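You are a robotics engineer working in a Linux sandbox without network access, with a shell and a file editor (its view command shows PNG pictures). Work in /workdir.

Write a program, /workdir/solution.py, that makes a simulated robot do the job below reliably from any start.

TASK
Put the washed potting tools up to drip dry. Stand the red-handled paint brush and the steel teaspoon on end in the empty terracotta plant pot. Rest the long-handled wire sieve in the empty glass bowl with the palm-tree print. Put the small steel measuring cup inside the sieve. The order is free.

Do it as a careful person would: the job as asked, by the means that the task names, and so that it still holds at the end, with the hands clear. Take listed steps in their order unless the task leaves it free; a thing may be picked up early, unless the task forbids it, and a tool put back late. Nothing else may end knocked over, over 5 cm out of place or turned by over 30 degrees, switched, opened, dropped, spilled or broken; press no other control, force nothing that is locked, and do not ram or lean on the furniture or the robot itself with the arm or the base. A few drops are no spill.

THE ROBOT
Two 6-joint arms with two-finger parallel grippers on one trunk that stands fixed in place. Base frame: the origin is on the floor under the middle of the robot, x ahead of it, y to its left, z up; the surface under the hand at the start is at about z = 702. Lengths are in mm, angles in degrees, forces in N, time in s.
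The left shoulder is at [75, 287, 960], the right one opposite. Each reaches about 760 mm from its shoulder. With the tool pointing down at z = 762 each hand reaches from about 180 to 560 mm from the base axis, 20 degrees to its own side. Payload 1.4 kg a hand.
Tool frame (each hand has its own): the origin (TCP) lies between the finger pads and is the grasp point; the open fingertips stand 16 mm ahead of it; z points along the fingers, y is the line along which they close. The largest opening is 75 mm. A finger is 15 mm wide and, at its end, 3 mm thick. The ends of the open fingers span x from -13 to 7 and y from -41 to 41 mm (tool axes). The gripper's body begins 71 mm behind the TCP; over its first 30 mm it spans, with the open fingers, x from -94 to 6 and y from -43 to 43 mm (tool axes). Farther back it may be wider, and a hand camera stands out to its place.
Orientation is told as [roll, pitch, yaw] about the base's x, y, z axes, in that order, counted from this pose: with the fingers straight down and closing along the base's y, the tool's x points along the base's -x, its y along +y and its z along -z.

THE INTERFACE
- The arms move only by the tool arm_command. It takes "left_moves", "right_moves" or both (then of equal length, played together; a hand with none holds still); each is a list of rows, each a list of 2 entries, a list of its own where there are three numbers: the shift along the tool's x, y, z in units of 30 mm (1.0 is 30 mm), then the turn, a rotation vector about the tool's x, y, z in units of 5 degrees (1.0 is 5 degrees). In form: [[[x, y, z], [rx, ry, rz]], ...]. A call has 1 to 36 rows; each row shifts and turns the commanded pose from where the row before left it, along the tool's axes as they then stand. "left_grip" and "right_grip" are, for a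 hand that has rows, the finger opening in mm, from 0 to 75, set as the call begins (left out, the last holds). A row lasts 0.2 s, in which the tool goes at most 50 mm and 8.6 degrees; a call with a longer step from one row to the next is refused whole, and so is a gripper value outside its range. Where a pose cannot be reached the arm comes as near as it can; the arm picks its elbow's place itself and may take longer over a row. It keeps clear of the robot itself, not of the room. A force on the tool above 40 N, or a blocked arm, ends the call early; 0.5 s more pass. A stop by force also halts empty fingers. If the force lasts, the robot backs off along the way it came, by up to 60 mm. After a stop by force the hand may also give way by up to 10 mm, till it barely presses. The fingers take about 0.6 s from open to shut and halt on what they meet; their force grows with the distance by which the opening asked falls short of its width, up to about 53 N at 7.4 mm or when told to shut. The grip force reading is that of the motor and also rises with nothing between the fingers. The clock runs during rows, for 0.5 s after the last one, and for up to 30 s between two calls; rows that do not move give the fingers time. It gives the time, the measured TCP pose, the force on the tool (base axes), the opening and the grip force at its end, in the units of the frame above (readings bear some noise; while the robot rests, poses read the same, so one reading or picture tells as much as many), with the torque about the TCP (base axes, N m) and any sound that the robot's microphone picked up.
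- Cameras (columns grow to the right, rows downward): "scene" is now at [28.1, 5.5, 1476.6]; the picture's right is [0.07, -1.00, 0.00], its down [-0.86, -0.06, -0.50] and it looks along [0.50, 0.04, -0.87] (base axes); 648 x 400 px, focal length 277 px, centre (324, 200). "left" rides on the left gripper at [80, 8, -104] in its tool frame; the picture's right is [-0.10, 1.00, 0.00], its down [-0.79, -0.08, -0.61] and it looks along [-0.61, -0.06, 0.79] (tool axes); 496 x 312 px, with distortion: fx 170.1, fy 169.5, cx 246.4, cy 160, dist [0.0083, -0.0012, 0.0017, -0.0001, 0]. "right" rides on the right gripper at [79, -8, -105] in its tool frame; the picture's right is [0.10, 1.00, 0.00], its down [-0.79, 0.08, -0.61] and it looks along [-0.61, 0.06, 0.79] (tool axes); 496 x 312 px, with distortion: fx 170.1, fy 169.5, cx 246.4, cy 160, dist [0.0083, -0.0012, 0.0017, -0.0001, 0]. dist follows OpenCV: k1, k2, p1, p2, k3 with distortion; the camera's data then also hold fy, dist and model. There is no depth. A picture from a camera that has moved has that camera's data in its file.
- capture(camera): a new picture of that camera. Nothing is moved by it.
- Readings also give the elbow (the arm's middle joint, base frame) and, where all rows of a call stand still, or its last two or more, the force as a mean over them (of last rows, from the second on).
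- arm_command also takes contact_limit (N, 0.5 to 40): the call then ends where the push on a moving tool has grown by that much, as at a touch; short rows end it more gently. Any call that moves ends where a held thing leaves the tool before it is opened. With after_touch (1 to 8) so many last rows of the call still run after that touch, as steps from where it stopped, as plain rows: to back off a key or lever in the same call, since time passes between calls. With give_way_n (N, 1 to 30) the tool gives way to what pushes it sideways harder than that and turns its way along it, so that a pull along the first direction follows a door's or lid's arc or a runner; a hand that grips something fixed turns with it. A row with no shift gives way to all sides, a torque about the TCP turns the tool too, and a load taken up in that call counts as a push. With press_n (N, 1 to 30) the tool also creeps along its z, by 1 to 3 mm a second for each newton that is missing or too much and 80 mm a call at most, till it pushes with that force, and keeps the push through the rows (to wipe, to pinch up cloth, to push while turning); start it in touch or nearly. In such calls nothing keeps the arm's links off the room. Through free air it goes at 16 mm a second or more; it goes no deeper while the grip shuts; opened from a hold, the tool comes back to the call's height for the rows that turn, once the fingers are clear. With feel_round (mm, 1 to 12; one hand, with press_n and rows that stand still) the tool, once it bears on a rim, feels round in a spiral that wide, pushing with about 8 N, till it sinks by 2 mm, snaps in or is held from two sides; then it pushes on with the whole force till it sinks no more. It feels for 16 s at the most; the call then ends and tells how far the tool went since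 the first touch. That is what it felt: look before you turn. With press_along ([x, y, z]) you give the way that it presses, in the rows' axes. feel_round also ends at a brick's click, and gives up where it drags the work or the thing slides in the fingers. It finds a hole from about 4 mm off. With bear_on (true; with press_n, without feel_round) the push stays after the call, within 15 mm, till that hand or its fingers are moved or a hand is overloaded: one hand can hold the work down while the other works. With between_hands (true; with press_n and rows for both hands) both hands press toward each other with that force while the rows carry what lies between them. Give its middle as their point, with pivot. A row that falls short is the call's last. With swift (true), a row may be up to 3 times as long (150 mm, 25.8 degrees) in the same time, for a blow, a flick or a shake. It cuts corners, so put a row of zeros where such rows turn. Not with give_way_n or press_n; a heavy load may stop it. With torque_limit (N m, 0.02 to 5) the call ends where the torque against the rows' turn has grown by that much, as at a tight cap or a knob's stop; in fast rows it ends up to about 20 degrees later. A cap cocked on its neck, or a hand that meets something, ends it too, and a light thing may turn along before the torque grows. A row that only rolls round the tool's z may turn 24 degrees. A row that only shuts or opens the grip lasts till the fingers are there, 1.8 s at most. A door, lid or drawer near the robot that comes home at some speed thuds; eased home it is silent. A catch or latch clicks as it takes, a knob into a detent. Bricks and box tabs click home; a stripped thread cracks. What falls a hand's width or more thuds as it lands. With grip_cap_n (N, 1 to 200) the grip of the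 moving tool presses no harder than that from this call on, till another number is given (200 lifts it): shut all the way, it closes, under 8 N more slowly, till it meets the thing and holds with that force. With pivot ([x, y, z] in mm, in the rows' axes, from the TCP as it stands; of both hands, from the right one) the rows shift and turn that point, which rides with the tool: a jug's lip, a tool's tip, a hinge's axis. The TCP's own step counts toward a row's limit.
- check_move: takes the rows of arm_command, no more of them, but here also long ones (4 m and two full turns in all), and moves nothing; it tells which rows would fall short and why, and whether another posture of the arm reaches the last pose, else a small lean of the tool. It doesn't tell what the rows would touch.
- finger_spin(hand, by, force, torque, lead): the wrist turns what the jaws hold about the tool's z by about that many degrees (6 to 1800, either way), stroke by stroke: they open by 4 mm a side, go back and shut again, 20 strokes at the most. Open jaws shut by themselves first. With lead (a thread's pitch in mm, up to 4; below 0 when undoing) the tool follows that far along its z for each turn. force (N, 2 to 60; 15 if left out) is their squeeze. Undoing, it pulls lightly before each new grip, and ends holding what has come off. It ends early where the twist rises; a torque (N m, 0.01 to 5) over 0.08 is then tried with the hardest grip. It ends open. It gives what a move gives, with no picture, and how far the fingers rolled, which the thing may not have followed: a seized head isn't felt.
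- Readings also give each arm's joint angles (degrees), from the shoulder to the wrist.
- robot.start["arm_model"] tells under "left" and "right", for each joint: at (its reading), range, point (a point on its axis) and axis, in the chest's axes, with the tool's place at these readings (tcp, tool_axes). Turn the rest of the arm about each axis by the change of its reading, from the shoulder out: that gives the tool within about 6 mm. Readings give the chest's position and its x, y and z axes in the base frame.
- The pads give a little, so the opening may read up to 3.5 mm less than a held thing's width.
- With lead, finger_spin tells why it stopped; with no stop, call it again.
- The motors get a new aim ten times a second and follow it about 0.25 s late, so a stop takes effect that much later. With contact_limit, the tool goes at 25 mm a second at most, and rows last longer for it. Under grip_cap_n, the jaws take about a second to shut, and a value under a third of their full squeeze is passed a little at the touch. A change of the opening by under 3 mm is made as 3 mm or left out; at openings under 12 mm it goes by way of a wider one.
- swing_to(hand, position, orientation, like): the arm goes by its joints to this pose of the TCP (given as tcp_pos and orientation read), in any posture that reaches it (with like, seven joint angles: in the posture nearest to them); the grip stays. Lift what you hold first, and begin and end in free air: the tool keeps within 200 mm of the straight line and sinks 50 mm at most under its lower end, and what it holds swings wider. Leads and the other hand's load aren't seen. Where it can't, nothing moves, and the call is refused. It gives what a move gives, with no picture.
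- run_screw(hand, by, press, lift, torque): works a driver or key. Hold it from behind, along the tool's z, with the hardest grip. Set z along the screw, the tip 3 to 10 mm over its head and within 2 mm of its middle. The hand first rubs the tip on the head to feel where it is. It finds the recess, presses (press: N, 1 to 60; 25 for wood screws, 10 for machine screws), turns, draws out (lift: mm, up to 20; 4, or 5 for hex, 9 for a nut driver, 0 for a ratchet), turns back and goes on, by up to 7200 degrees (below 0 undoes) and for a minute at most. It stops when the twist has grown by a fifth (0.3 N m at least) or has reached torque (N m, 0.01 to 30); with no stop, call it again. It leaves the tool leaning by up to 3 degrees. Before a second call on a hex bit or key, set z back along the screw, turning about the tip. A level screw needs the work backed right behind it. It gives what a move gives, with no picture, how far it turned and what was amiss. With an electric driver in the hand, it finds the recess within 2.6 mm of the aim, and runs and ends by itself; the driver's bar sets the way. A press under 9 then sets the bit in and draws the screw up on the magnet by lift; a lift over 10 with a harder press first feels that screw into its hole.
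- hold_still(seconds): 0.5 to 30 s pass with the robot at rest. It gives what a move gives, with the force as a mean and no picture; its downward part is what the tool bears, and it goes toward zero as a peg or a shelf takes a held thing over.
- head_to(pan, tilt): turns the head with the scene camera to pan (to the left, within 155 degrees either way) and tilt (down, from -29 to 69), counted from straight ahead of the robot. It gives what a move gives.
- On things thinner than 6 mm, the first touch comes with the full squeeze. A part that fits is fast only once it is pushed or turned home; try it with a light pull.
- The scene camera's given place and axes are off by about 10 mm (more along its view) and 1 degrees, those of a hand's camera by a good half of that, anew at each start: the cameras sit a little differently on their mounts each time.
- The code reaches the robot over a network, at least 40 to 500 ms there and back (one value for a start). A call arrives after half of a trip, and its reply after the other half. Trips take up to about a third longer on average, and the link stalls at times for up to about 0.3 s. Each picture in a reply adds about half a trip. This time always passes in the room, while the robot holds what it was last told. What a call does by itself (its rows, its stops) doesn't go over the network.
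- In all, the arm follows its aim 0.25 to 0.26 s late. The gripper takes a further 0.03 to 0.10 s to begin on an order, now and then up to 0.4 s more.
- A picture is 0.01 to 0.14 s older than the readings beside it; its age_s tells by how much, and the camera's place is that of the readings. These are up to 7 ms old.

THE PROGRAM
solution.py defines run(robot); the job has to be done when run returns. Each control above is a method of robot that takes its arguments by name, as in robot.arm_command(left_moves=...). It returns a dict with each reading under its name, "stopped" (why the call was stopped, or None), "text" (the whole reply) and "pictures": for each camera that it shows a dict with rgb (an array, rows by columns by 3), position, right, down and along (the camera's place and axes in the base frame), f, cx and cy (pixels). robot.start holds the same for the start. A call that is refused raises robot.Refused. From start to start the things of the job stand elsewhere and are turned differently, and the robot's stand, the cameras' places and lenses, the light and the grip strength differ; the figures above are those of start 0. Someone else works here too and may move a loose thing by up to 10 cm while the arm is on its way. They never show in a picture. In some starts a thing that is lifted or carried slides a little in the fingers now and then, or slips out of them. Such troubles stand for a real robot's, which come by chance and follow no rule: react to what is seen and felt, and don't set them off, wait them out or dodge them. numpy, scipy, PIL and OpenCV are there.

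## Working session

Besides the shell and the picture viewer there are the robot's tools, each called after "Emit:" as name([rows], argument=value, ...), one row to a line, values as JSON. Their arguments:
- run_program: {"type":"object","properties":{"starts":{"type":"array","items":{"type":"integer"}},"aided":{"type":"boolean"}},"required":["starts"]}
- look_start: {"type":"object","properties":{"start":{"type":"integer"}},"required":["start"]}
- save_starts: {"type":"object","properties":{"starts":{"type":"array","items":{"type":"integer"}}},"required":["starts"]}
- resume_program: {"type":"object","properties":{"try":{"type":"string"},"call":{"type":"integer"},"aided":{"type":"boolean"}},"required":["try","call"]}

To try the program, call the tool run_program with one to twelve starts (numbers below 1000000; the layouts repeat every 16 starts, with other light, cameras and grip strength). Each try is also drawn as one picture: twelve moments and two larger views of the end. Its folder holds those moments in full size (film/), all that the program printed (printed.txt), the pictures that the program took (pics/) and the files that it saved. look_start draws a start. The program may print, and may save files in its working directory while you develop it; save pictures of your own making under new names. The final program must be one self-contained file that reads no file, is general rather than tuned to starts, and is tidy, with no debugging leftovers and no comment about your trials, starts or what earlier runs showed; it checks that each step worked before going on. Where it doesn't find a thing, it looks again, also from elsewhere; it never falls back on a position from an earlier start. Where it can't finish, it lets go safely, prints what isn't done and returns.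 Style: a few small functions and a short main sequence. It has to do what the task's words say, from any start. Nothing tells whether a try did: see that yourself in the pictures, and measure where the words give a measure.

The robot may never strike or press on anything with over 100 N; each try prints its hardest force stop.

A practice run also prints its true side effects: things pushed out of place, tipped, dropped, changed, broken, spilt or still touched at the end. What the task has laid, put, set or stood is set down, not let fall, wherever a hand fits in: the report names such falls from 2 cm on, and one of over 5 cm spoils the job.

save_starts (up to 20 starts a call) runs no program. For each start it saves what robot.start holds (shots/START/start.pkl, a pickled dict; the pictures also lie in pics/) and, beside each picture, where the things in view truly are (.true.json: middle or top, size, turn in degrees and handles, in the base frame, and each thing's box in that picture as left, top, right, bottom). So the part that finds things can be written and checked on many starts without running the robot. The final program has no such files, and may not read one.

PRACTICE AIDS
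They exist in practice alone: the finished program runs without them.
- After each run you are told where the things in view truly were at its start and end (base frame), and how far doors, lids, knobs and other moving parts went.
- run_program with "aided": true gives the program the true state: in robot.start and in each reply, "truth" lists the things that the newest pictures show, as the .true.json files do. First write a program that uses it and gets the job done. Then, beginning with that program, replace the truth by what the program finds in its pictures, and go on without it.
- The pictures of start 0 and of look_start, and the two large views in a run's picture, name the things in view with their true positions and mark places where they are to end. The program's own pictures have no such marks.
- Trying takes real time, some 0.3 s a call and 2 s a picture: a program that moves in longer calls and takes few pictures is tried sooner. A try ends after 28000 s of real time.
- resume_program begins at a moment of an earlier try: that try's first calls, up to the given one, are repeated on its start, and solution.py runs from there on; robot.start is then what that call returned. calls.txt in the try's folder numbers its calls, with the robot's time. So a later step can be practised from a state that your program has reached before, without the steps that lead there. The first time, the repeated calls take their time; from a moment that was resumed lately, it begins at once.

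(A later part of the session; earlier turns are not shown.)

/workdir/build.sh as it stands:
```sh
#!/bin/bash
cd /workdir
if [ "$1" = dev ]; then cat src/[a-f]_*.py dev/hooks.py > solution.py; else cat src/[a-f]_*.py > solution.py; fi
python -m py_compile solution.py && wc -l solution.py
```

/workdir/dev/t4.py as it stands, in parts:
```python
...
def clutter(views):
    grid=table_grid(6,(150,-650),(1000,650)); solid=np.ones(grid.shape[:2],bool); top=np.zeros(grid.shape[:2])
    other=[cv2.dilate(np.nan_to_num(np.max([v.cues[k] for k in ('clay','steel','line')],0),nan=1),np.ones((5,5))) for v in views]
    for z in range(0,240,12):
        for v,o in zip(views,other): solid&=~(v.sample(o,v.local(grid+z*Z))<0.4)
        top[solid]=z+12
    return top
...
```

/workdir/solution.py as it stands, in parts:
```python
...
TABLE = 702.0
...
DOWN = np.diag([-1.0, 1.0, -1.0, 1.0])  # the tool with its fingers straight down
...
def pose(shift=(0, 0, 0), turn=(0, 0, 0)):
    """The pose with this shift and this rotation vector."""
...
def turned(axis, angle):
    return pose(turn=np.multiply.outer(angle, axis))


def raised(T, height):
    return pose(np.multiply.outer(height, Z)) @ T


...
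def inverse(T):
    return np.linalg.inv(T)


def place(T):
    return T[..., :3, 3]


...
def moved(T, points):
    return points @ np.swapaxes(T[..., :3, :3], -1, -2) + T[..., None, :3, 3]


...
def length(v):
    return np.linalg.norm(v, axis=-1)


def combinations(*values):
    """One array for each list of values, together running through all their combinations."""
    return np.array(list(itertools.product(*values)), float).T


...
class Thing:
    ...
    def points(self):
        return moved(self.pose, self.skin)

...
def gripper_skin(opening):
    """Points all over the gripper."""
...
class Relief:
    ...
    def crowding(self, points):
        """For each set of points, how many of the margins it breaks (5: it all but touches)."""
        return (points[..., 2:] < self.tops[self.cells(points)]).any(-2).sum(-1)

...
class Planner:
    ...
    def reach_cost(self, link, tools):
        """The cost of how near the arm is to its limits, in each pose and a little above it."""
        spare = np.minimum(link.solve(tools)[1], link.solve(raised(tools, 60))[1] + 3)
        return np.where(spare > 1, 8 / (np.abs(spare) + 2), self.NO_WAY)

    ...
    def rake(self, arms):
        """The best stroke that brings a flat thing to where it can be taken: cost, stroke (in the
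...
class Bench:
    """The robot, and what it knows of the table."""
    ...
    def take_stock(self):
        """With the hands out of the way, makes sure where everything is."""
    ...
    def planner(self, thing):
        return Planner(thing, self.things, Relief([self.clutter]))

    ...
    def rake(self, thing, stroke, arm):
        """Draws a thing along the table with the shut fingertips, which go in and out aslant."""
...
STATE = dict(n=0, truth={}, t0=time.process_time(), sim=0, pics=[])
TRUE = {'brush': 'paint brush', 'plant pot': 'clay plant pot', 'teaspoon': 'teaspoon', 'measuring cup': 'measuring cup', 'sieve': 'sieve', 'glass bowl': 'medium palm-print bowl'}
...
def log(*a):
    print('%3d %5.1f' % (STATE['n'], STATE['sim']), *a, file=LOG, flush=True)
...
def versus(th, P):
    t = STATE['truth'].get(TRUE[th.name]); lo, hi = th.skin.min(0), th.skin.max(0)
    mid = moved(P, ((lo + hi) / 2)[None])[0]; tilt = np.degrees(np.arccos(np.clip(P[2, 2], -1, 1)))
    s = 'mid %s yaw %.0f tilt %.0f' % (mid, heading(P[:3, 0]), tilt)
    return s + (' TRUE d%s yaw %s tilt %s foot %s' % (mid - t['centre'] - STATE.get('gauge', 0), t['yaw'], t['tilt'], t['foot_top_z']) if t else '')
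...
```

View /workdir/runs/030_start117/film.png

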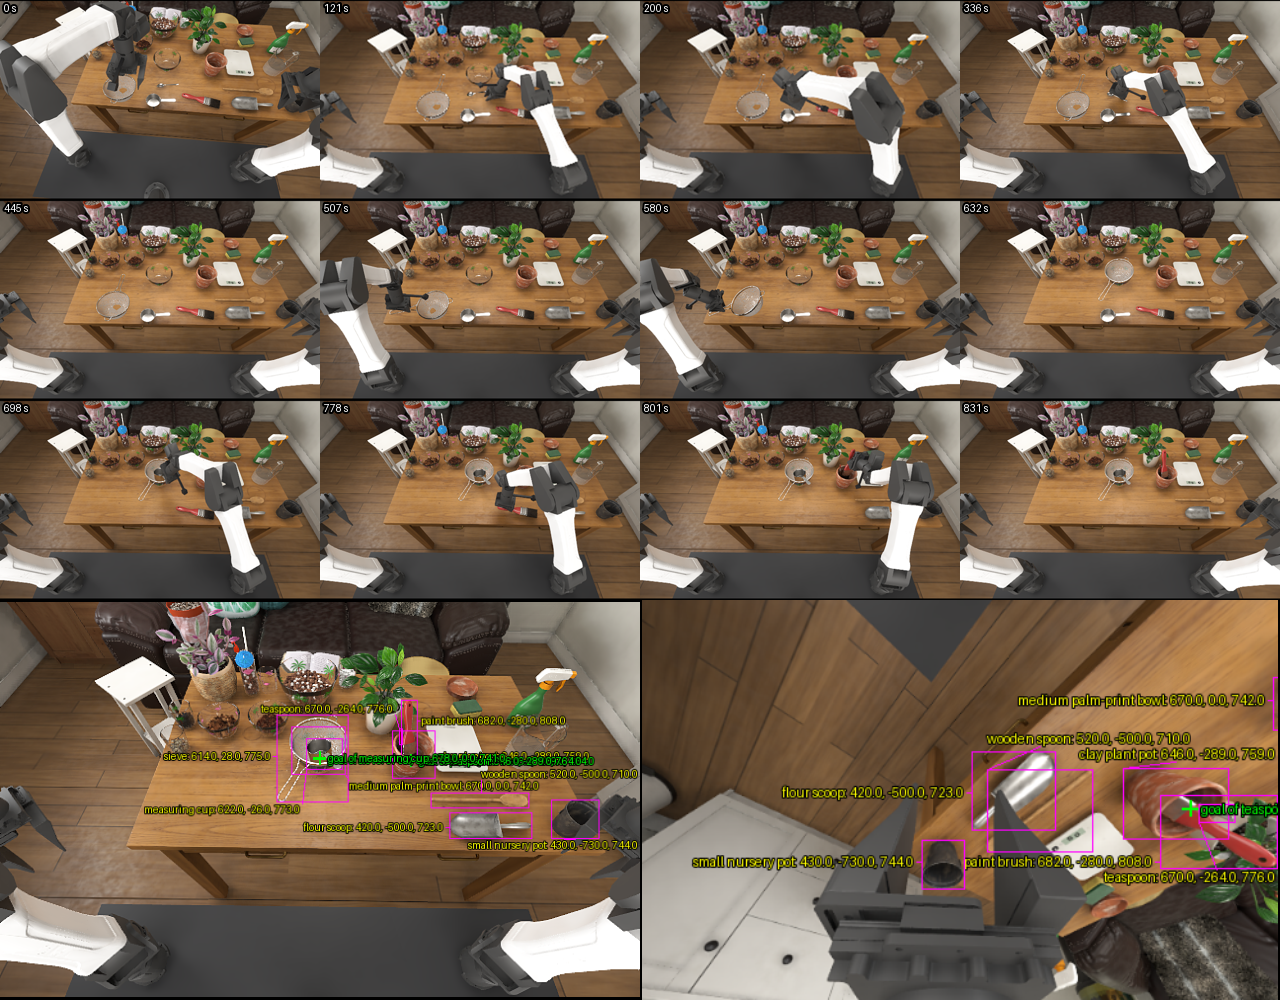

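```bash
cd /workdir && cat > dev/raketest.py <<'E'

def _stage(bench, thing, rnd):
    """Pushes a flat thing to where no usual grasp has room."""
    thing.grip = thing.grips[0]; p = bench.planner(thing); tree = cKDTree(p.others); skin = gripper_skin(0); ways = []
    along = thing.skin[:, 0]; home = thing.pose
    for x, side, far in itertools.product((-50, -25, -5, 12, 25, 48), (90, -90), range(30, 120, 8)):
        half = np.abs(thing.skin[np.abs(along - x) < 5, 1]).max(); contact = pose((x, 0, 0)) @ turned(Z, side) @ pose((-half - 13, 0, 0))
        c = 12 if thing.name == 'teaspoon' else 22; pivot = c - along.var() / (x - c + .1); turn = np.degrees((far - 8) * contact[1, 0] / (x - pivot))
        if abs(turn) > 50: continue
        after = home @ pose(pivot * X, turn * Z) @ pose(-pivot * X); pts = moved(after, thing.skin)
        if tree.query(pts)[0].min() < 10 or p.clutter.crowding(pts): continue
        gap = min(cKDTree(v.points()[:, :2]).query(pts[:, :2])[0].mean() for v in bench.things[:2])
        ways.append((gap + 12 * rnd.random(), contact, after, far))
    for gap, contact, after, far in sorted(ways, key=lambda w: w[0])[:25]:
        veer, lean, roll = combinations((150, 180, 210), (0, 15, 30, 45), range(0, 360, 30)); start = home @ contact
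        tools = start @ turned(Z, veer) @ turned(Y, lean) @ turned(Z, roll) @ DOWN @ pose((3, 0, -16))
        tools = raised(tools, TABLE - moved(tools, skin)[..., 2].min(1)); way = place(after @ contact) - place(start)
        tools = np.array([tools, pose(way * far / length(way)) @ tools]); hands = moved(tools, skin)
        room = tree.query(hands, distance_upper_bound=25)[0].min((0, 2)).clip(1, 25)
        cost = lean / 30 + 50 / room + 30 * (room < 12) + np.maximum(*map(p.bounds_cost, hands))
        for arm in bench.arms:
            total = cost + p.reach_cost(arm.link, tools).max(0)
            if total.min() < 30:
                log('!! STAGE', thing.name, 'gap %.0f' % gap, versus(thing, after)); STATE['thing'] = thing
                bench.rake(thing, inverse(home) @ tools[:, total.argmin()], arm); return True
    log('!! no staging', thing.name)

def _where(bench, thing, word):
    t = STATE['truth']; d = [length(np.subtract(t[TRUE[thing.name]]['centre'], t[TRUE[v.name]]['centre'])[:2]) for v in bench.things[:2]]
    log('!!', word, thing.name, 'pot %.0f bowl %.0f' % tuple(d), versus(thing, thing.pose), 'vessels', [t[TRUE[v.name]]['centre'] for v in bench.things[:2]])

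_plain = _run
def _run(robot):
    rnd = np.random.default_rng(int(abs(robot.start['left_tcp_pos'][0]) * 10))
    bench = Bench(robot); bench.take_stock()
    def cycle(thing, n):
        for i in range(n):
            try:
                if not _stage(bench, thing, rnd): return
                bench.take_stock(); _where(bench, thing, 'STAGED'); thing.tries = 0
                if i == n - 1: return
                thing.grip = thing.grips[0]; cost, stroke, arm = bench.planner(thing).rake(bench.arms)
                if cost >= 30: return
                bench.rake(thing, stroke, arm); bench.take_stock(); _where(bench, thing, 'RAKED')
            except Stopped as e: log('!! failed', e); bench.take_stock()
    cycle(bench.things[5], 2); cycle(bench.things[2], 3)
    globals()['Bench'] = lambda robot: bench
    _plain(robot)
E
./build.sh dev && cat dev/raketest.py >> solution.py && python -m py_compile solution.py
```

```text
1365 solution.py
```

Emit:
run_program(starts=[5,8,7,13], aided=true)

```text
start 5: the program ran to its end; ended at 794 s after 280 calls; force stops 0; side effects: none; picture: runs/031_start5/film.png
truly, at the start (base frame, mm): paint brush middle [433.0, -215.0, 710.0], turned -103.0 degrees; clay plant pot middle [646.0, -289.0, 759.0], turned -172.0 degrees; teaspoon middle [519.0, -17.0, 709.0], turned 103.0 degrees; sieve middle [504.0, 245.0, 748.0], turned -5.0 degrees; medium palm-print bowl middle [670.0, 0.0, 742.0], turned -90.0 degrees; measuring cup middle [389.0, 17.0, 728.0], turned -85.0 degrees; flour scoop middle [420.0, -500.0, 723.0], turned -90.0 degrees; wooden spoon middle [520.0, -500.0, 710.0], turned -90.0 degrees; small nursery pot middle [430.0, -730.0, 744.0], turned -90.0 degrees
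truly, at the end (base frame, mm): paint brush middle [683.0, -300.0, 805.0], turned 164.0 degrees; clay plant pot middle [646.0, -289.0, 759.0], turned -172.0 degrees; teaspoon middle [572.0, 83.0, 709.0], turned 141.0 degrees; sieve middle [625.0, 153.0, 773.0], turned 105.0 degrees; medium palm-print bowl middle [641.0, 95.0, 742.0], turned -96.0 degrees; measuring cup middle [686.0, 120.0, 778.0], turned 27.0 degrees; flour scoop middle [420.0, -500.0, 723.0], turned -90.0 degrees; wooden spoon middle [520.0, -500.0, 710.0], turned -90.0 degrees; small nursery pot middle [430.0, -730.0, 744.0], turned -90.0 degrees
truly, parts that move: left table drawer slides from 0 (shut) to 300 (open) mm: 0 at the start, 0 to 0 on the way, 0 at the end; right table drawer slides from 0 (shut) to 300 (open) mm: 0 at the start, 0 to 0 on the way, 0 at the end; kitchen scale tare button slides from 0 (shut) to 2 (open) mm: -0 at the start, -0 to -0 on the way, -0 at the end
Not done: the teaspoon is not seen in the plant pot.

start 8: the program ran to its end; ended at 1102 s after 454 calls; force stops 2, the hardest at 40 N; side effects: none; picture: runs/031_start8/film.png
truly, at the start (base frame, mm): paint brush middle [457.0, -206.0, 710.0], turned 79.0 degrees; clay plant pot middle [603.0, -231.0, 759.0], turned -128.0 degrees; teaspoon middle [520.0, 43.0, 709.0], turned 82.0 degrees; sieve middle [505.0, 259.0, 748.0], turned -13.0 degrees; medium palm-print bowl middle [670.0, 0.0, 742.0], turned -90.0 degrees; measuring cup middle [430.0, 8.0, 728.0], turned -90.0 degrees; flour scoop middle [420.0, -500.0, 723.0], turned -90.0 degrees; wooden spoon middle [520.0, -500.0, 710.0], turned -90.0 degrees; small nursery pot middle [430.0, -730.0, 744.0], turned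 -90.0 degrees
truly, at the end (base frame, mm): paint brush middle [638.0, -236.0, 809.0], turned 175.0 degrees; clay plant pot middle [603.0, -231.0, 759.0], turned -129.0 degrees; teaspoon middle [635.0, -231.0, 775.0], turned 175.0 degrees; sieve middle [616.0, 33.0, 776.0], turned 149.0 degrees; medium palm-print bowl middle [670.0, 0.0, 742.0], turned -90.0 degrees; measuring cup middle [620.0, -16.0, 774.0], turned -159.0 degrees; flour scoop middle [420.0, -500.0, 723.0], turned -90.0 degrees; small nursery pot middle [430.0, -730.0, 744.0], turned -90.0 degrees; wooden spoon middle [520.0, -500.0, 710.0], turned -90.0 degrees
truly, parts that move: left table drawer slides from 0 (shut) to 300 (open) mm: 0 at the start, 0 to 0 on the way, 0 at the end; right table drawer slides from 0 (shut) to 300 (open) mm: 0 at the start, 0 to 0 on the way, 0 at the end; kitchen scale tare button slides from 0 (shut) to 2 (open) mm: -0 at the start, -0 to -0 on the way, -0 at the end
A step failed: the fingers did not take the teaspoon properly
A step failed: the fingers did not take the teaspoon properly
A step failed: the fingers did not take the teaspoon properly
A step failed: stopped in row 5 (right hand): the held thing left the tool; the commanded pose is now the measured one

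start 7: the program ran to its end; ended at 570 s after 237 calls; force stops 1, the hardest at 42 N; side effects: none; picture: runs/031_start7/film.png
truly, at the start (base frame, mm): paint brush middle [356.0, -296.0, 710.0], turned -102.0 degrees; clay plant pot middle [509.0, -294.0, 759.0], turned -70.0 degrees; teaspoon middle [468.0, 4.0, 709.0], turned 103.0 degrees; sieve middle [459.0, 188.0, 748.0], turned -176.0 degrees; medium palm-print bowl middle [620.0, -50.0, 742.0], turned -90.0 degrees; measuring cup middle [380.0, -42.0, 728.0], turned -90.0 degrees
truly, at the end (base frame, mm): paint brush middle [541.0, -313.0, 808.0], turned 146.0 degrees; clay plant pot middle [509.0, -294.0, 759.0], turned -70.0 degrees; teaspoon middle [531.0, -316.0, 775.0], turned 130.0 degrees; sieve middle [565.0, -17.0, 778.0], turned 147.0 degrees; medium palm-print bowl middle [620.0, -50.0, 742.0], turned -90.0 degrees; measuring cup middle [576.0, -76.0, 777.0], turned -157.0 degrees; flour scoop middle [370.0, -550.0, 723.0], turned -90.0 degrees; wooden spoon middle [470.0, -550.0, 710.0], turned -90.0 degrees; small nursery pot middle [380.0, -780.0, 744.0], turned -90.0 degrees
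truly, parts that move: left table drawer slides from 0 (shut) to 300 (open) mm: 0 at the start, 0 to 0 on the way, 0 at the end; right table drawer slides from 0 (shut) to 300 (open) mm: 0 at the start, 0 to 0 on the way, 0 at the end; kitchen scale tare button slides from 0 (shut) to 2 (open) mm: -0 at the start, -0 to -0 on the way, -0 at the end

start 13: the program ran to its end; ended at 682 s after 302 calls; force stops 1, the hardest at 40 N; side effects: none; picture: runs/031_start13/film.png
truly, at the start (base frame, mm): paint brush middle [406.0, -220.0, 710.0], turned 65.0 degrees; clay plant pot middle [582.0, -267.0, 759.0], turned 10.0 degrees; teaspoon middle [480.0, 38.0, 709.0], turned -102.0 degrees; sieve middle [550.0, 230.0, 748.0], turned 0.0 degrees; medium palm-print bowl middle [620.0, 0.0, 742.0], turned -90.0 degrees; measuring cup middle [380.0, 8.0, 728.0], turned -90.0 degrees; flour scoop middle [370.0, -500.0, 723.0], turned -90.0 degrees; wooden spoon middle [470.0, -500.0, 710.0], turned -90.0 degrees; small nursery pot middle [380.0, -730.0, 744.0], turned -90.0 degrees; kitchen scale tare button middle [599.0, -530.0, 721.0], slid to -0.0 (shut 0.0, open 2.0)
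truly, at the end (base frame, mm): paint brush middle [613.0, -282.0, 809.0], turned 158.0 degrees; clay plant pot middle [582.0, -267.0, 759.0], turned 10.0 degrees; teaspoon middle [607.0, -281.0, 774.0], turned 142.0 degrees; sieve middle [567.0, 35.0, 777.0], turned 145.0 degrees; medium palm-print bowl middle [620.0, 0.0, 742.0], turned -90.0 degrees; measuring cup middle [571.0, -28.0, 777.0], turned -154.0 degrees; flour scoop middle [370.0, -500.0, 723.0], turned -90.0 degrees; wooden spoon middle [470.0, -500.0, 710.0], turned -90.0 degrees; small nursery pot middle [380.0, -730.0, 744.0], turned -90.0 degrees
truly, parts that move: kitchen scale tare button slides from 0 (shut) to 2 (open) mm: -0 at the start, -0 to -0 on the way, -0 at the end; left table drawer slides from 0 (shut) to 300 (open) mm: 0 at the start, 0 to 0 on the way, 0 at the end; right table drawer slides from 0 (shut) to 300 (open) mm: 0 at the start, 0 to 0 on the way, 0 at the end
```

```bash
cd /workdir; for s in 5 8 7 13; do echo "=== $s"; grep -E '!!|rake|lowered|F \[.*[ -][1-9][0-9]\.' runs/031_start$s/log.txt | grep -v 'missing' | sed 's/  */ /g' | cut -c1-210 | head -42; done
```

```text
=== 5
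 33 91.1 !! STAGE brush gap 75 mid [ 517.4 -258.6 710.5] yaw -135 tilt 0 TRUE d[ 94.1 -48.3 0.5] yaw -103.0 tilt 0 foot [702.0, 719.0]
 36 135.4 . lag 0.6 z 823 F [ 1. -1. 2.] w0.0 in tool [-18. -10.5 179.9]
 39 138.0 !! arm_command None ['left hand out of reach, approached as far as the arm can: row 2 (row 2: the arm would meet the robot']
 40 142.2 . lag 1.2 z 915 F [ 4. -5. -1.] w0.0 in tool [-25.2 -14.3 314.8]
 40 142.2 !! failed the arm fell short
 50 170.7 !! STAGE brush gap 73 mid [ 516.2 -258.7 710.5] yaw -135 tilt 0 TRUE d[ 92.9 -48.4 0.5] yaw -103.0 tilt 0 foot [702.0, 719.0]
 53 184.9 . lag 0.6 z 820 F [-0. 3. 2.] w0.0 in tool [-24.1 -13. 179.4]
 56 187.3 !! arm_command None ['left hand out of reach, approached as far as the arm can: row 1 (row 1: the arm would meet the robot']
 57 191.5 . lag 0.9 z 915 F [ 3. -2. 1.] w0.0 in tool [-28.8 -14.7 316.7]
 57 191.5 !! failed the arm fell short
 67 219.9 !! STAGE teaspoon gap 10 mid [576. 3.4 709. ] yaw 103 tilt 0 TRUE d[66.7 15.7 0. ] yaw 103.0 tilt 0 foot [702.0, 716.0]
 69 231.0 . lag 0.8 z 819 F [-2. 3. 3.] w0.0 in tool [-12.7 18. 139.8]
 72 235.3 . lag 0.9 z 739 F [-4. 3. 2.] w0.0 in tool [-14.9 21.4 49.3]
 73 236.9 . lag 0.5 z 729 F [-1. 0. 1.] w0.0 in tool [-11.4 16.8 34.4]
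 74 238.1 . lag 0.9 z 720 F [-6. 5. 5.] w0.0 in tool [-15. 19.4 26.5]
 75 239.4 . lag 0.6 z 717 F [-4. 4. 3.] w0.0 in tool [-12. 15.2 20.4]
 75 239.4 lowered [ 2.3 -0.9 1. ] [-0.5 -0.1 -0.1]
 76 242.2 . lag 0.8 z 718 F [-6. 4. 2.] w0.0 in tool [-10.5 3.1 15.1]
 77 245.8 . lag 1.4 z 805 F [ 4. -4. -1.] w0.0 in tool [-14.6 7.5 117.8]
 78 253.7 . lag 0.9 z 995 F [3. 2. 2.] w0.0 in tool [ 99.3 -593.6 268.4]
 87 276.9 !! STAGED teaspoon pot 298 bowl 91 mid [568.1 7.4 709. ] yaw 110 tilt 0 TRUE d[-1.2 1.7 0. ] yaw 111.0 tilt 18 foot [698.0, 721.0] vessels [[646.0, -289.0, 759.0], [670.0, 0.0, 742.0]]
 87 276.9 rake teaspoon left cost 7.3 at [16.6 -9.1 15.4] to [10.8 65.6 15.4] lean 30 cant 30 room 9 q [ 36. 69. 65. 16. 100. -69.]
 88 282.4 grip 0 -> 0.0 42.3 F [1.7 2. 0.2] w0.0 in tool [ 99. -593.8 268.2]
 89 290.6 . lag 1.3 z 817 F [-6. 6. 2.] w0.0 in tool [-18.7 -1.8 124.1]
 92 294.8 !! moved medium palm-print bowl [670.0, 0.0, 742.0] -> [641.0, 95.0, 742.0] tcps [564. 12. 745.] [ 207. -475. 1001.]
 92 294.8 . lag 1.0 z 739 F [-6. 3. 3.] w0.0 in tool [-15.8 -0.8 33.5]
 93 296.2 . lag 0.6 z 728 F [-1. 1. 2.] w0.0 in tool [-15.8 -5.6 19. ]
 94 297.6 . lag 0.6 z 721 F [-5. 3. 3.] w0.0 in tool [-17.4 -5.7 10.5]
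 95 298.8 . lag 1.0 z 718 F [-7. 5. 4.] w0.0 in tool [-17.6 -6.2 7.1]
 95 298.8 lowered [ 1.2 -0.2 3.9] [-0.6 0. 0. ]
 96 301.7 . lag 2.9 z 719 F [ 2. -0. 1.] w0.0 in tool [-10.7 -4.3 9.7]
 97 305.3 . lag 1.6 z 798 F [ 2. -1. -2.] w0.0 in tool [-11. -3.1 99.2]
101 322.6 . lag 1.2 z 890 F [2. 0. 0.] w0.0 in tool [-14.4 -58.2 190.6]
103 326.8 . lag 1.7 z 891 F [-6. 2. -1.] w0.0 in tool [ 41.9 -51.7 181.3]
105 331.1 . lag 1.0 z 881 F [ 1. -1. -0.] w0.0 in tool [ 68.7 -4. 166.4]
108 338.0 !! RAKED teaspoon pot 311 bowl 180 mid [488.9 -13.1 709. ] yaw 107 tilt 0 TRUE d[-0.5 -2.8 0. ] yaw 105.0 tilt 13 foot [699.0, 720.0] vessels [[646.0, -289.0, 759.0], [641.0, 95.0, 742.0]]
108 338.0 !! STAGE teaspoon gap 18 mid [556.7 40.9 709. ] yaw 150 tilt 0 TRUE d[67.4 51.2 0. ] yaw 105.0 tilt 13 foot [699.0, 720.0]
110 349.0 . lag 1.1 z 819 F [-4. 6. 1.] w0.0 in tool [ -5.4 22. 138.4]
113 353.6 . lag 0.9 z 740 F [-5. 5. 2.] w0.0 in tool [-5.9 22. 48.8]
114 354.9 . lag 0.9 z 728 F [-7. 7. 3.] w0.0 in tool [-3.7 21.3 34.2]
115 356.2 . lag 0.9 z 722 F [-6. 7. 4.] w0.0 in tool [-4.1 19. 26.2]
116 357.4 . lag 0.9 z 717 F [-10. 9. 4.] w0.0 in tool [-5.6 21. 21.8]
=== 8
 10 28.6 . lag 0.3 z 894 F [-10. 2. -1.] 
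 33 86.9 !! STAGE brush gap 32 mid [ 539.5 -204.5 710.5] yaw 105 tilt 0 TRUE d[80.3 1.2 0.5] yaw 79.0 tilt 0 foot [702.0, 719.0]
 36 131.4 . lag 0.7 z 820 F [-1. 2. 2.] w0.0 in tool [ 22.2 20.1 175.9]
 39 136.1 . lag 1.0 z 738 F [-3. 6. 2.] w0.0 in tool [20.4 25.4 66.2]
 40 137.8 . lag 0.9 z 722 F [-2. 2. 1.] w0.0 in tool [22.6 27.6 44.3]
 41 138.9 . lag 0.9 z 718 F [-3. 4. 3.] w0.0 in tool [21.1 24. 36.1]
 42 140.2 . lag 1.1 z 717 F [-6. 8. 5.] w0.0 in tool [22.5 20.7 30.9]
 42 140.2 lowered [ 0.6 -1.9 4.5] [-0.3 0.1 0.1]
 43 141.8 !! arm_command stopped in row 5 (left hand): the force on the tool passed its limit at 40 N (the readings []
 44 145.9 . lag 1.3 z 809 F [ 2. -4. -2.] w0.0 in tool [ 24.5 26.3 165.9]
 44 145.9 !! failed stopped in row 5 (left hand): the force on the tool passed its limit at 40 N (the readings are from after the stop); the commanded pose is now the measured one
 50 167.7 . lag 1.0 z 895 F [-10. -4. -2.] 
 55 177.0 !! STAGE brush gap 36 mid [ 539.8 -211. 710.5] yaw 96 tilt 0 TRUE d[68.6 -0.3 0.5] yaw 87.0 tilt 0 foot [702.0, 719.0]
 58 191.2 . lag 1.9 z 821 F [-0. 0. 2.] w0.0 in tool [-36.6 -3.6 186. ]
 61 195.9 . lag 0.6 z 738 F [-4. 4. 2.] w0.0 in tool [-40.8 -2.1 77.1]
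 62 197.4 . lag 0.5 z 730 F [-3. 6. 2.] w0.0 in tool [-33.7 0.3 58.4]
 63 198.8 . lag 1.2 z 720 F [-3. 5. 3.] w0.0 in tool [-37.4 -1.7 48.1]
 64 199.9 . lag 1.1 z 721 F [-5. 5. 4.] w0.0 in tool [-32.3 1.8 43. ]
 64 199.9 lowered [ 1.5 -1.6 5.6] [0.2 0.1 0. ]
 65 201.4 !! arm_command stopped in row 4 (left hand): the force on the tool passed its limit at 40 N (the readings []
 66 205.6 . lag 1.1 z 815 F [ 3. -4. -2.] w0.0 in tool [-33.3 4.4 174.8]
 66 205.6 !! failed stopped in row 4 (left hand): the force on the tool passed its limit at 40 N (the readings are from after the stop); the commanded pose is now the measured one
 72 225.9 . lag 0.7 z 890 F [-10. -3. -2.] 
 77 235.2 !! STAGE teaspoon gap 33 mid [565.2 27.8 709. ] yaw 60 tilt 0 TRUE d[ 43.1 -15.5 0. ] yaw 82.0 tilt 0 foot [702.0, 716.0]
 79 247.6 . lag 0.7 z 822 F [-2. 1. 2.] w0.0 in tool [ -2.7 -27.5 144.5]
 82 251.8 . lag 0.8 z 740 F [-4. 2. 2.] w0.0 in tool [-13.3 -30. 54.3]
 83 253.1 . lag 0.5 z 729 F [-4. 2. 2.] w0.0 in tool [ -6.2 -24.7 38. ]
 84 254.2 . lag 0.7 z 720 F [-4. 1. 1.] w0.0 in tool [-11.1 -28.4 30.4]
 85 255.4 . lag 0.6 z 717 F [-5. 2. 4.] w0.0 in tool [ -8.2 -25.1 24.3]
 85 255.4 lowered [ 1. -1.4 1.1] [0.2 0. 0.1]
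 86 257.8 . lag 0.6 z 716 F [-7. 3. 3.] w0.0 in tool [ 7.9 -16.3 14.5]
 87 261.3 . lag 1.1 z 806 F [ 5. -3. -2.] w0.0 in tool [ 8.2 -23.2 120.3]
 90 275.4 . lag 0.7 z 893 F [-5. 3. 0.] w0.0 in tool [ -1.6 35.2 209.7]
 92 279.4 . lag 0.6 z 895 F [-2. 1. 1.] w0.0 in tool [-17.9 8.2 207.2]
 94 283.4 . lag 1.1 z 886 F [-1. 2. -1.] w0.0 in tool [-12.6 -30.4 203.9]
 97 289.7 !! STAGED teaspoon pot 265 bowl 115 mid [560.3 29.7 709. ] yaw 55 tilt 0 TRUE d[-0.9 -0.6 0. ] yaw 57.0 tilt 18 foot [698.0, 721.0] vessels [[603.0, -231.0, 759.0], [670.0, 0.0, 742.0]]
 97 289.7 rake teaspoon left cost 37.7 at [ 53.6 -21.5 18.4] to [42.8 53.6 18.4] lean 30 cant 26 room 12 q [ 18. 66. 73. 20. 66. -117.]
106 317.3 lowered [-0.5 -0.6 6.1] [-0.1 0.1 0.2]
107 319.0 grip 0 -> 1.4 57.1 F [-3.3 -2.1 4. ] w1.4 in tool [-29. 4.2 25.9]
114 339.7 . lag 0.4 z 894 F [ 1. -1. 2.] w0.0 in tool [ 22.3 -7.4 196.1]
116 343.7 . lag 0.7 z 894 F [-5. 3. -1.] w0.0 in tool [ 17.5 5.4 196.5]
118 347.6 . lag 1.1 z 885 F [ 5. -1. -1.] w0.0 in tool [ 10.2 7.9 189.8]
=== 7
 33 87.9 !! STAGE brush gap 64 mid [ 411.7 -309.3 710.5] yaw -100 tilt 0 TRUE d[ 50.5 -10.3 0.5] yaw -102.0 tilt 0 foot [702.0, 719.0]
 34 122.6 grip 0 -> 0.0 32.0 F [ 0.6 -0.5 -0.4] w0.0 in tool [ 32.4 247.8 287.7]
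 35 126.3 . lag 0.6 z 820 F [ 2. -2. 0.] w0.0 in tool [ 24.9 35.9 110.2]
 38 130.0 . lag 0.4 z 740 F [-2. -1. 3.] w0.0 in tool [23.2 40.5 29.9]
 39 131.4 . lag 0.4 z 727 F [-2. -1. -0.] w0.0 in tool [22.2 41.2 17.3]
 40 132.6 . lag 0.5 z 720 F [-3. -1. 4.] w0.0 in tool [22.2 42.3 9.9]
 41 133.7 . lag 2.5 z 720 F [-3. -1. 11.] w0.0 in tool [22.2 42.8 9.3]
 41 133.7 lowered [-2.8 0.9 4.9] [0.8 0.1 0.1]
 42 136.2 . lag 13.6 z 719 F [-10. -0. 17.] w0.0 in tool [21.6 39.3 1.2]
 43 140.1 . lag 0.7 z 806 F [ 1. -1. -4.] w0.0 in tool [22.7 38. 91.9]
 44 144.1 . lag 0.6 z 1001 F [ 2. -0. -0.] w0.0 in tool [ 22.8 253.2 285.1]
 46 150.1 . lag 0.6 z 895 F [-1. -1. 1.] w0.0 in tool [ 4.5 -13.2 186.1]
 50 158.3 . lag 1.0 z 890 F [ 4. -0. 1.] w0.0 in tool [ 6.9 19.2 180. ]
 52 162.2 . lag 0.7 z 1002 F [ 0. 1. -3.] w0.0 in tool [ 23.1 259.1 282.4]
 53 162.2 !! STAGED brush pot 141 bowl 353 mid [ 369. -299.7 710.5] yaw -96 tilt 0 TRUE d[-4.2 0.3 0.5] yaw -96.0 tilt 0 foot [702.0, 719.0] vessels [[509.0, -294.0, 759.0], [620.0, -50.0, 742.0]]
 53 162.2 rake brush right cost 2.4 at [-72. 26.5 16. ] to [-65.6 -48.7 16. ] lean 0 cant 0 room 27 q [ 18. 44. 110. 27. 88. -64.]
 54 167.0 grip 0 -> 0.0 32.5 F [ 0.1 -0.9 -0.6] w0.0 in tool [ 24.8 259.4 282.7]
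 55 173.8 . lag 0.6 z 823 F [-0. -1. 2.] w0.0 in tool [ 70.3 26.6 112.2]
 58 177.6 . lag 0.7 z 740 F [-1. -1. 2.] w0.0 in tool [70.2 22.4 29.9]
 59 178.9 . lag 0.6 z 725 F [-4. -1. 2.] w0.0 in tool [69.1 19.7 16.2]
 60 180.0 . lag 0.5 z 720 F [-3. -0. 2.] w0.0 in tool [72.2 24.3 9.8]
 61 181.1 . lag 1.1 z 719 F [-4. -2. 7.] w0.0 in tool [71.5 24.9 8.6]
 61 181.1 lowered [1. 0.3 4.1] [-0. -0.3 -0.1]
 63 186.9 . lag 0.9 z 802 F [ 0. 0. -3.] w0.0 in tool [ 66.3 -34.9 93. ]
 64 194.3 . lag 0.9 z 1001 F [ 3. -2. -1.] w0.0 in tool [ 25.4 243.5 284.3]
 66 200.4 . lag 0.7 z 896 F [1. 0. 2.] w0.0 in tool [ 20.7 7.7 186.5]
 68 204.5 . lag 0.8 z 893 F [ 1. -1. -0.] w0.0 in tool [ 22.4 -1.5 183. ]
 70 208.5 . lag 0.6 z 890 F [ 5. -2. 0.] w0.0 in tool [ 17.2 -4.6 180.9]
 72 212.4 . lag 0.8 z 1003 F [ 0. -0. -0.] w0.0 in tool [ 28.2 246.2 284.6]
 73 212.4 !! RAKED brush pot 157 bowl 367 mid [ 352.2 -304.2 710.5] yaw -58 tilt 0 TRUE d[-5. -0.2 0.5] yaw -58.0 tilt 0 foot [702.0, 719.0] vessels [[509.0, -294.0, 759.0], [620.0, -50.0, 742.0]]
 73 212.4 !! STAGE brush gap 44 mid [ 439.6 -289.9 710.5] yaw -103 tilt 0 TRUE d[82.3 14.1 0.5] yaw -58.0 tilt 0 foot [702.0, 719.0]
 74 217.5 grip 0 -> 0.0 32.1 F [ 0.5 0.8 -1.6] w0.0 in tool [ 29.5 246.9 284.8]
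 75 224.7 . lag 0.7 z 818 F [ 4. -1. 0.] w0.0 in tool [ 4.1 -41.1 122.2]
 78 228.4 . lag 0.9 z 742 F [-2. -0. 4.] w0.0 in tool [ 8.1 -40.5 44.1]
 79 229.7 . lag 0.7 z 727 F [-2. -1. 2.] w0.0 in tool [ 5.5 -38.3 28.2]
 80 230.8 . lag 0.7 z 721 F [-1. 0. 3.] w0.0 in tool [ 5.2 -36.7 21.2]
 81 232.0 . lag 2.0 z 719 F [-6. 1. 17.] w0.0 in tool [ 5.3 -37.6 20. ]
 81 232.0 lowered [-0.3 -1.1 4.2] [ 0. 0.3 -0.1]
 82 234.0 !! arm_command stopped in row 7 (right hand): the force on the tool passed its limit at 42 N (the reading []
 83 237.5 . lag 1.6 z 817 F [ 0. -1. -2.] w0.0 in tool [ -2.4 -49.9 116.1]
 83 237.5 !! failed stopped in row 7 (right hand): the force on the tool passed its limit at 42 N (the readings are from after the stop); the commanded pose is now the measured one
 84 245.1 . lag 0.9 z 999 F [-2. 3. -3.] w0.0 in tool [ 25.1 242.5 283.5]
=== 13
 10 27.0 . lag 0.8 z 896 F [-10. 2. -2.] 
 33 81.0 !! STAGE brush gap 35 mid [ 504.8 -259.3 710.5] yaw 79 tilt 0 TRUE d[107. -38. 0.5] yaw 65.0 tilt 0 foot [702.0, 719.0]
 36 125.8 . lag 1.3 z 823 F [1. 0. 1.] w0.0 in tool [ 5.5 20. 181.7]
 39 129.8 . lag 1.2 z 736 F [-3. 4. 3.] w0.0 in tool [ 9.8 36.7 73.8]
 40 131.2 . lag 1.3 z 726 F [-4. 6. 4.] w0.0 in tool [ 7. 30.4 52.8]
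 41 132.3 . lag 1.6 z 721 F [-4. 6. 5.] w0.0 in tool [ 7.6 28.3 44. ]
 42 133.5 !! arm_command stopped in row 2 (left hand): the force on the tool passed its limit at 40 N (the readings []
 43 137.4 . lag 0.9 z 818 F [ 2. -3. -2.] w0.0 in tool [ 7.4 26.6 180.2]
 43 137.4 !! failed stopped in row 2 (left hand): the force on the tool passed its limit at 40 N (the readings are from after the stop); the commanded pose is now the measured one
 54 166.4 !! STAGE brush gap 37 mid [ 504.2 -258.9 710.5] yaw 79 tilt 0 TRUE d[106.4 -37.6 0.5] yaw 65.0 tilt 0 foot [702.0, 719.0]
 56 178.9 !! arm_command None ['left hand out of reach, approached as far as the arm can: row 36 (row 36: the arm would meet the rob']
 56 178.9 !! failed the arm fell short
 59 187.4 !! STAGE teaspoon gap 43 mid [501. 30.9 709. ] yaw -101 tilt 0 TRUE d[29.2 -5.8 0. ] yaw -102.0 tilt 0 foot [702.0, 716.0]
 61 203.3 . lag 0.6 z 822 F [-0. 2. 1.] w0.0 in tool [-10. -12.3 118.3]
 64 206.9 . lag 0.6 z 739 F [-4. 4. 3.] w0.0 in tool [-13.6 -23.4 33.9]
 65 208.1 . lag 0.5 z 729 F [-4. 1. 1.] w0.0 in tool [-14.1 -16. 22.4]
 66 209.0 . lag 0.5 z 721 F [-3. 2. 2.] w0.0 in tool [-13.3 -17.1 14.1]
 67 210.0 . lag 0.4 z 719 F [-1. 0. 1.] w0.0 in tool [-15. -15.1 11.7]
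 67 210.0 lowered [ 1. -0.9 2. ] [0.1 0.1 0.1]
 68 211.8 . lag 0.6 z 718 F [-7. 4. 4.] w0.0 in tool [-12.4 -7.9 9. ]
 69 214.9 . lag 1.5 z 807 F [ 5. -3. -2.] w0.0 in tool [-12.7 -7.9 101.8]
 72 229.0 . lag 1.1 z 889 F [-8. 5. -1.] w0.0 in tool [ 3.7 27.8 192.2]
 74 232.5 . lag 1.5 z 889 F [-5. 4. -1.] w0.0 in tool [-10.8 7.2 190.2]
 76 236.0 . lag 1.1 z 884 F [ 3. -3. 1.] w0.0 in tool [ -7.8 -24.2 188.5]
 79 242.2 !! STAGED teaspoon pot 305 bowl 117 mid [498.5 26.2 709. ] yaw -107 tilt 0 TRUE d[ 0.7 -0.4 0. ] yaw -109.0 tilt 13 foot [699.0, 720.0] vessels [[582.0, -267.0, 759.0], [620.0, 0.0, 742.0]]
 79 242.2 rake teaspoon left cost 41.8 at [-48.6 7.9 17.6] to [-31. -64. 17.6] lean 30 cant -14 room 7 q [ 30. 54. 89. 10. 113. 66.]
 88 269.6 lowered [ 1.3 -0.7 3.6] [ 0.1 -0.1 0.2]
 89 271.1 grip 0 -> 4.5 54.3 F [-1.1 0.4 2.9] w4.5 in tool [-10.3 0.7 14.2]
 92 274.1 . lag 2.1 z 791 F [-4. 4. -2.] w4.5 in tool [-10.2 1.8 14.8]
 96 286.7 . lag 0.9 z 851 F [-8. 5. -1.] w4.5 in tool [-7.7 -1.9 15.4]
 99 289.9 . lag 0.8 z 749 F [ 6. -4. 0.] w4.2 in tool [-9. 0.5 14.2]
100 291.0 . lag 1.1 z 738 F [ 2. -2. -1.] w4.2 in tool [-9.2 1.4 15.5]
101 292.0 . lag 1.0 z 743 F [-3. 3. 2.] w4.2 in tool [-10.3 -0.8 15.2]
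102 293.2 . lag 0.9 z 732 F [-3. 2. 2.] w4.2 in tool [-11. 0.7 13.9]
103 294.1 . lag 0.5 z 727 F [ 2. -2. 1.] w4.2 in tool [-9.6 -0.8 14.5]
103 294.1 lowered [ 3.4 -2.5 3. ] [-0.2 -0.5 0.2]
124 342.4 lowered [0.5 1.3 2. ] [-0.1 0.3 0. ]
125 344.0 grip 0 -> 6.4 54.3 F [ 1.2 -0.1 1.4] w6.4 in tool [21.3 0.8 18.1]
128 346.2 . lag 1.6 z 754 F [ 2. 1. -3.] w6.4 in tool [21.6 0.4 19.8]
132 356.7 . lag 1.3 z 964 F [5. 2. 1.] w6.4 in tool [24.4 1.2 13.7]
135 360.3 . lag 0.9 z 859 F [-0. 1. 2.] w6.4 in tool [22.6 1.6 15.3]
136 361.7 . lag 0.9 z 834 F [4. 1. 1.] w6.4 in tool [22. 1.7 15.2]
```

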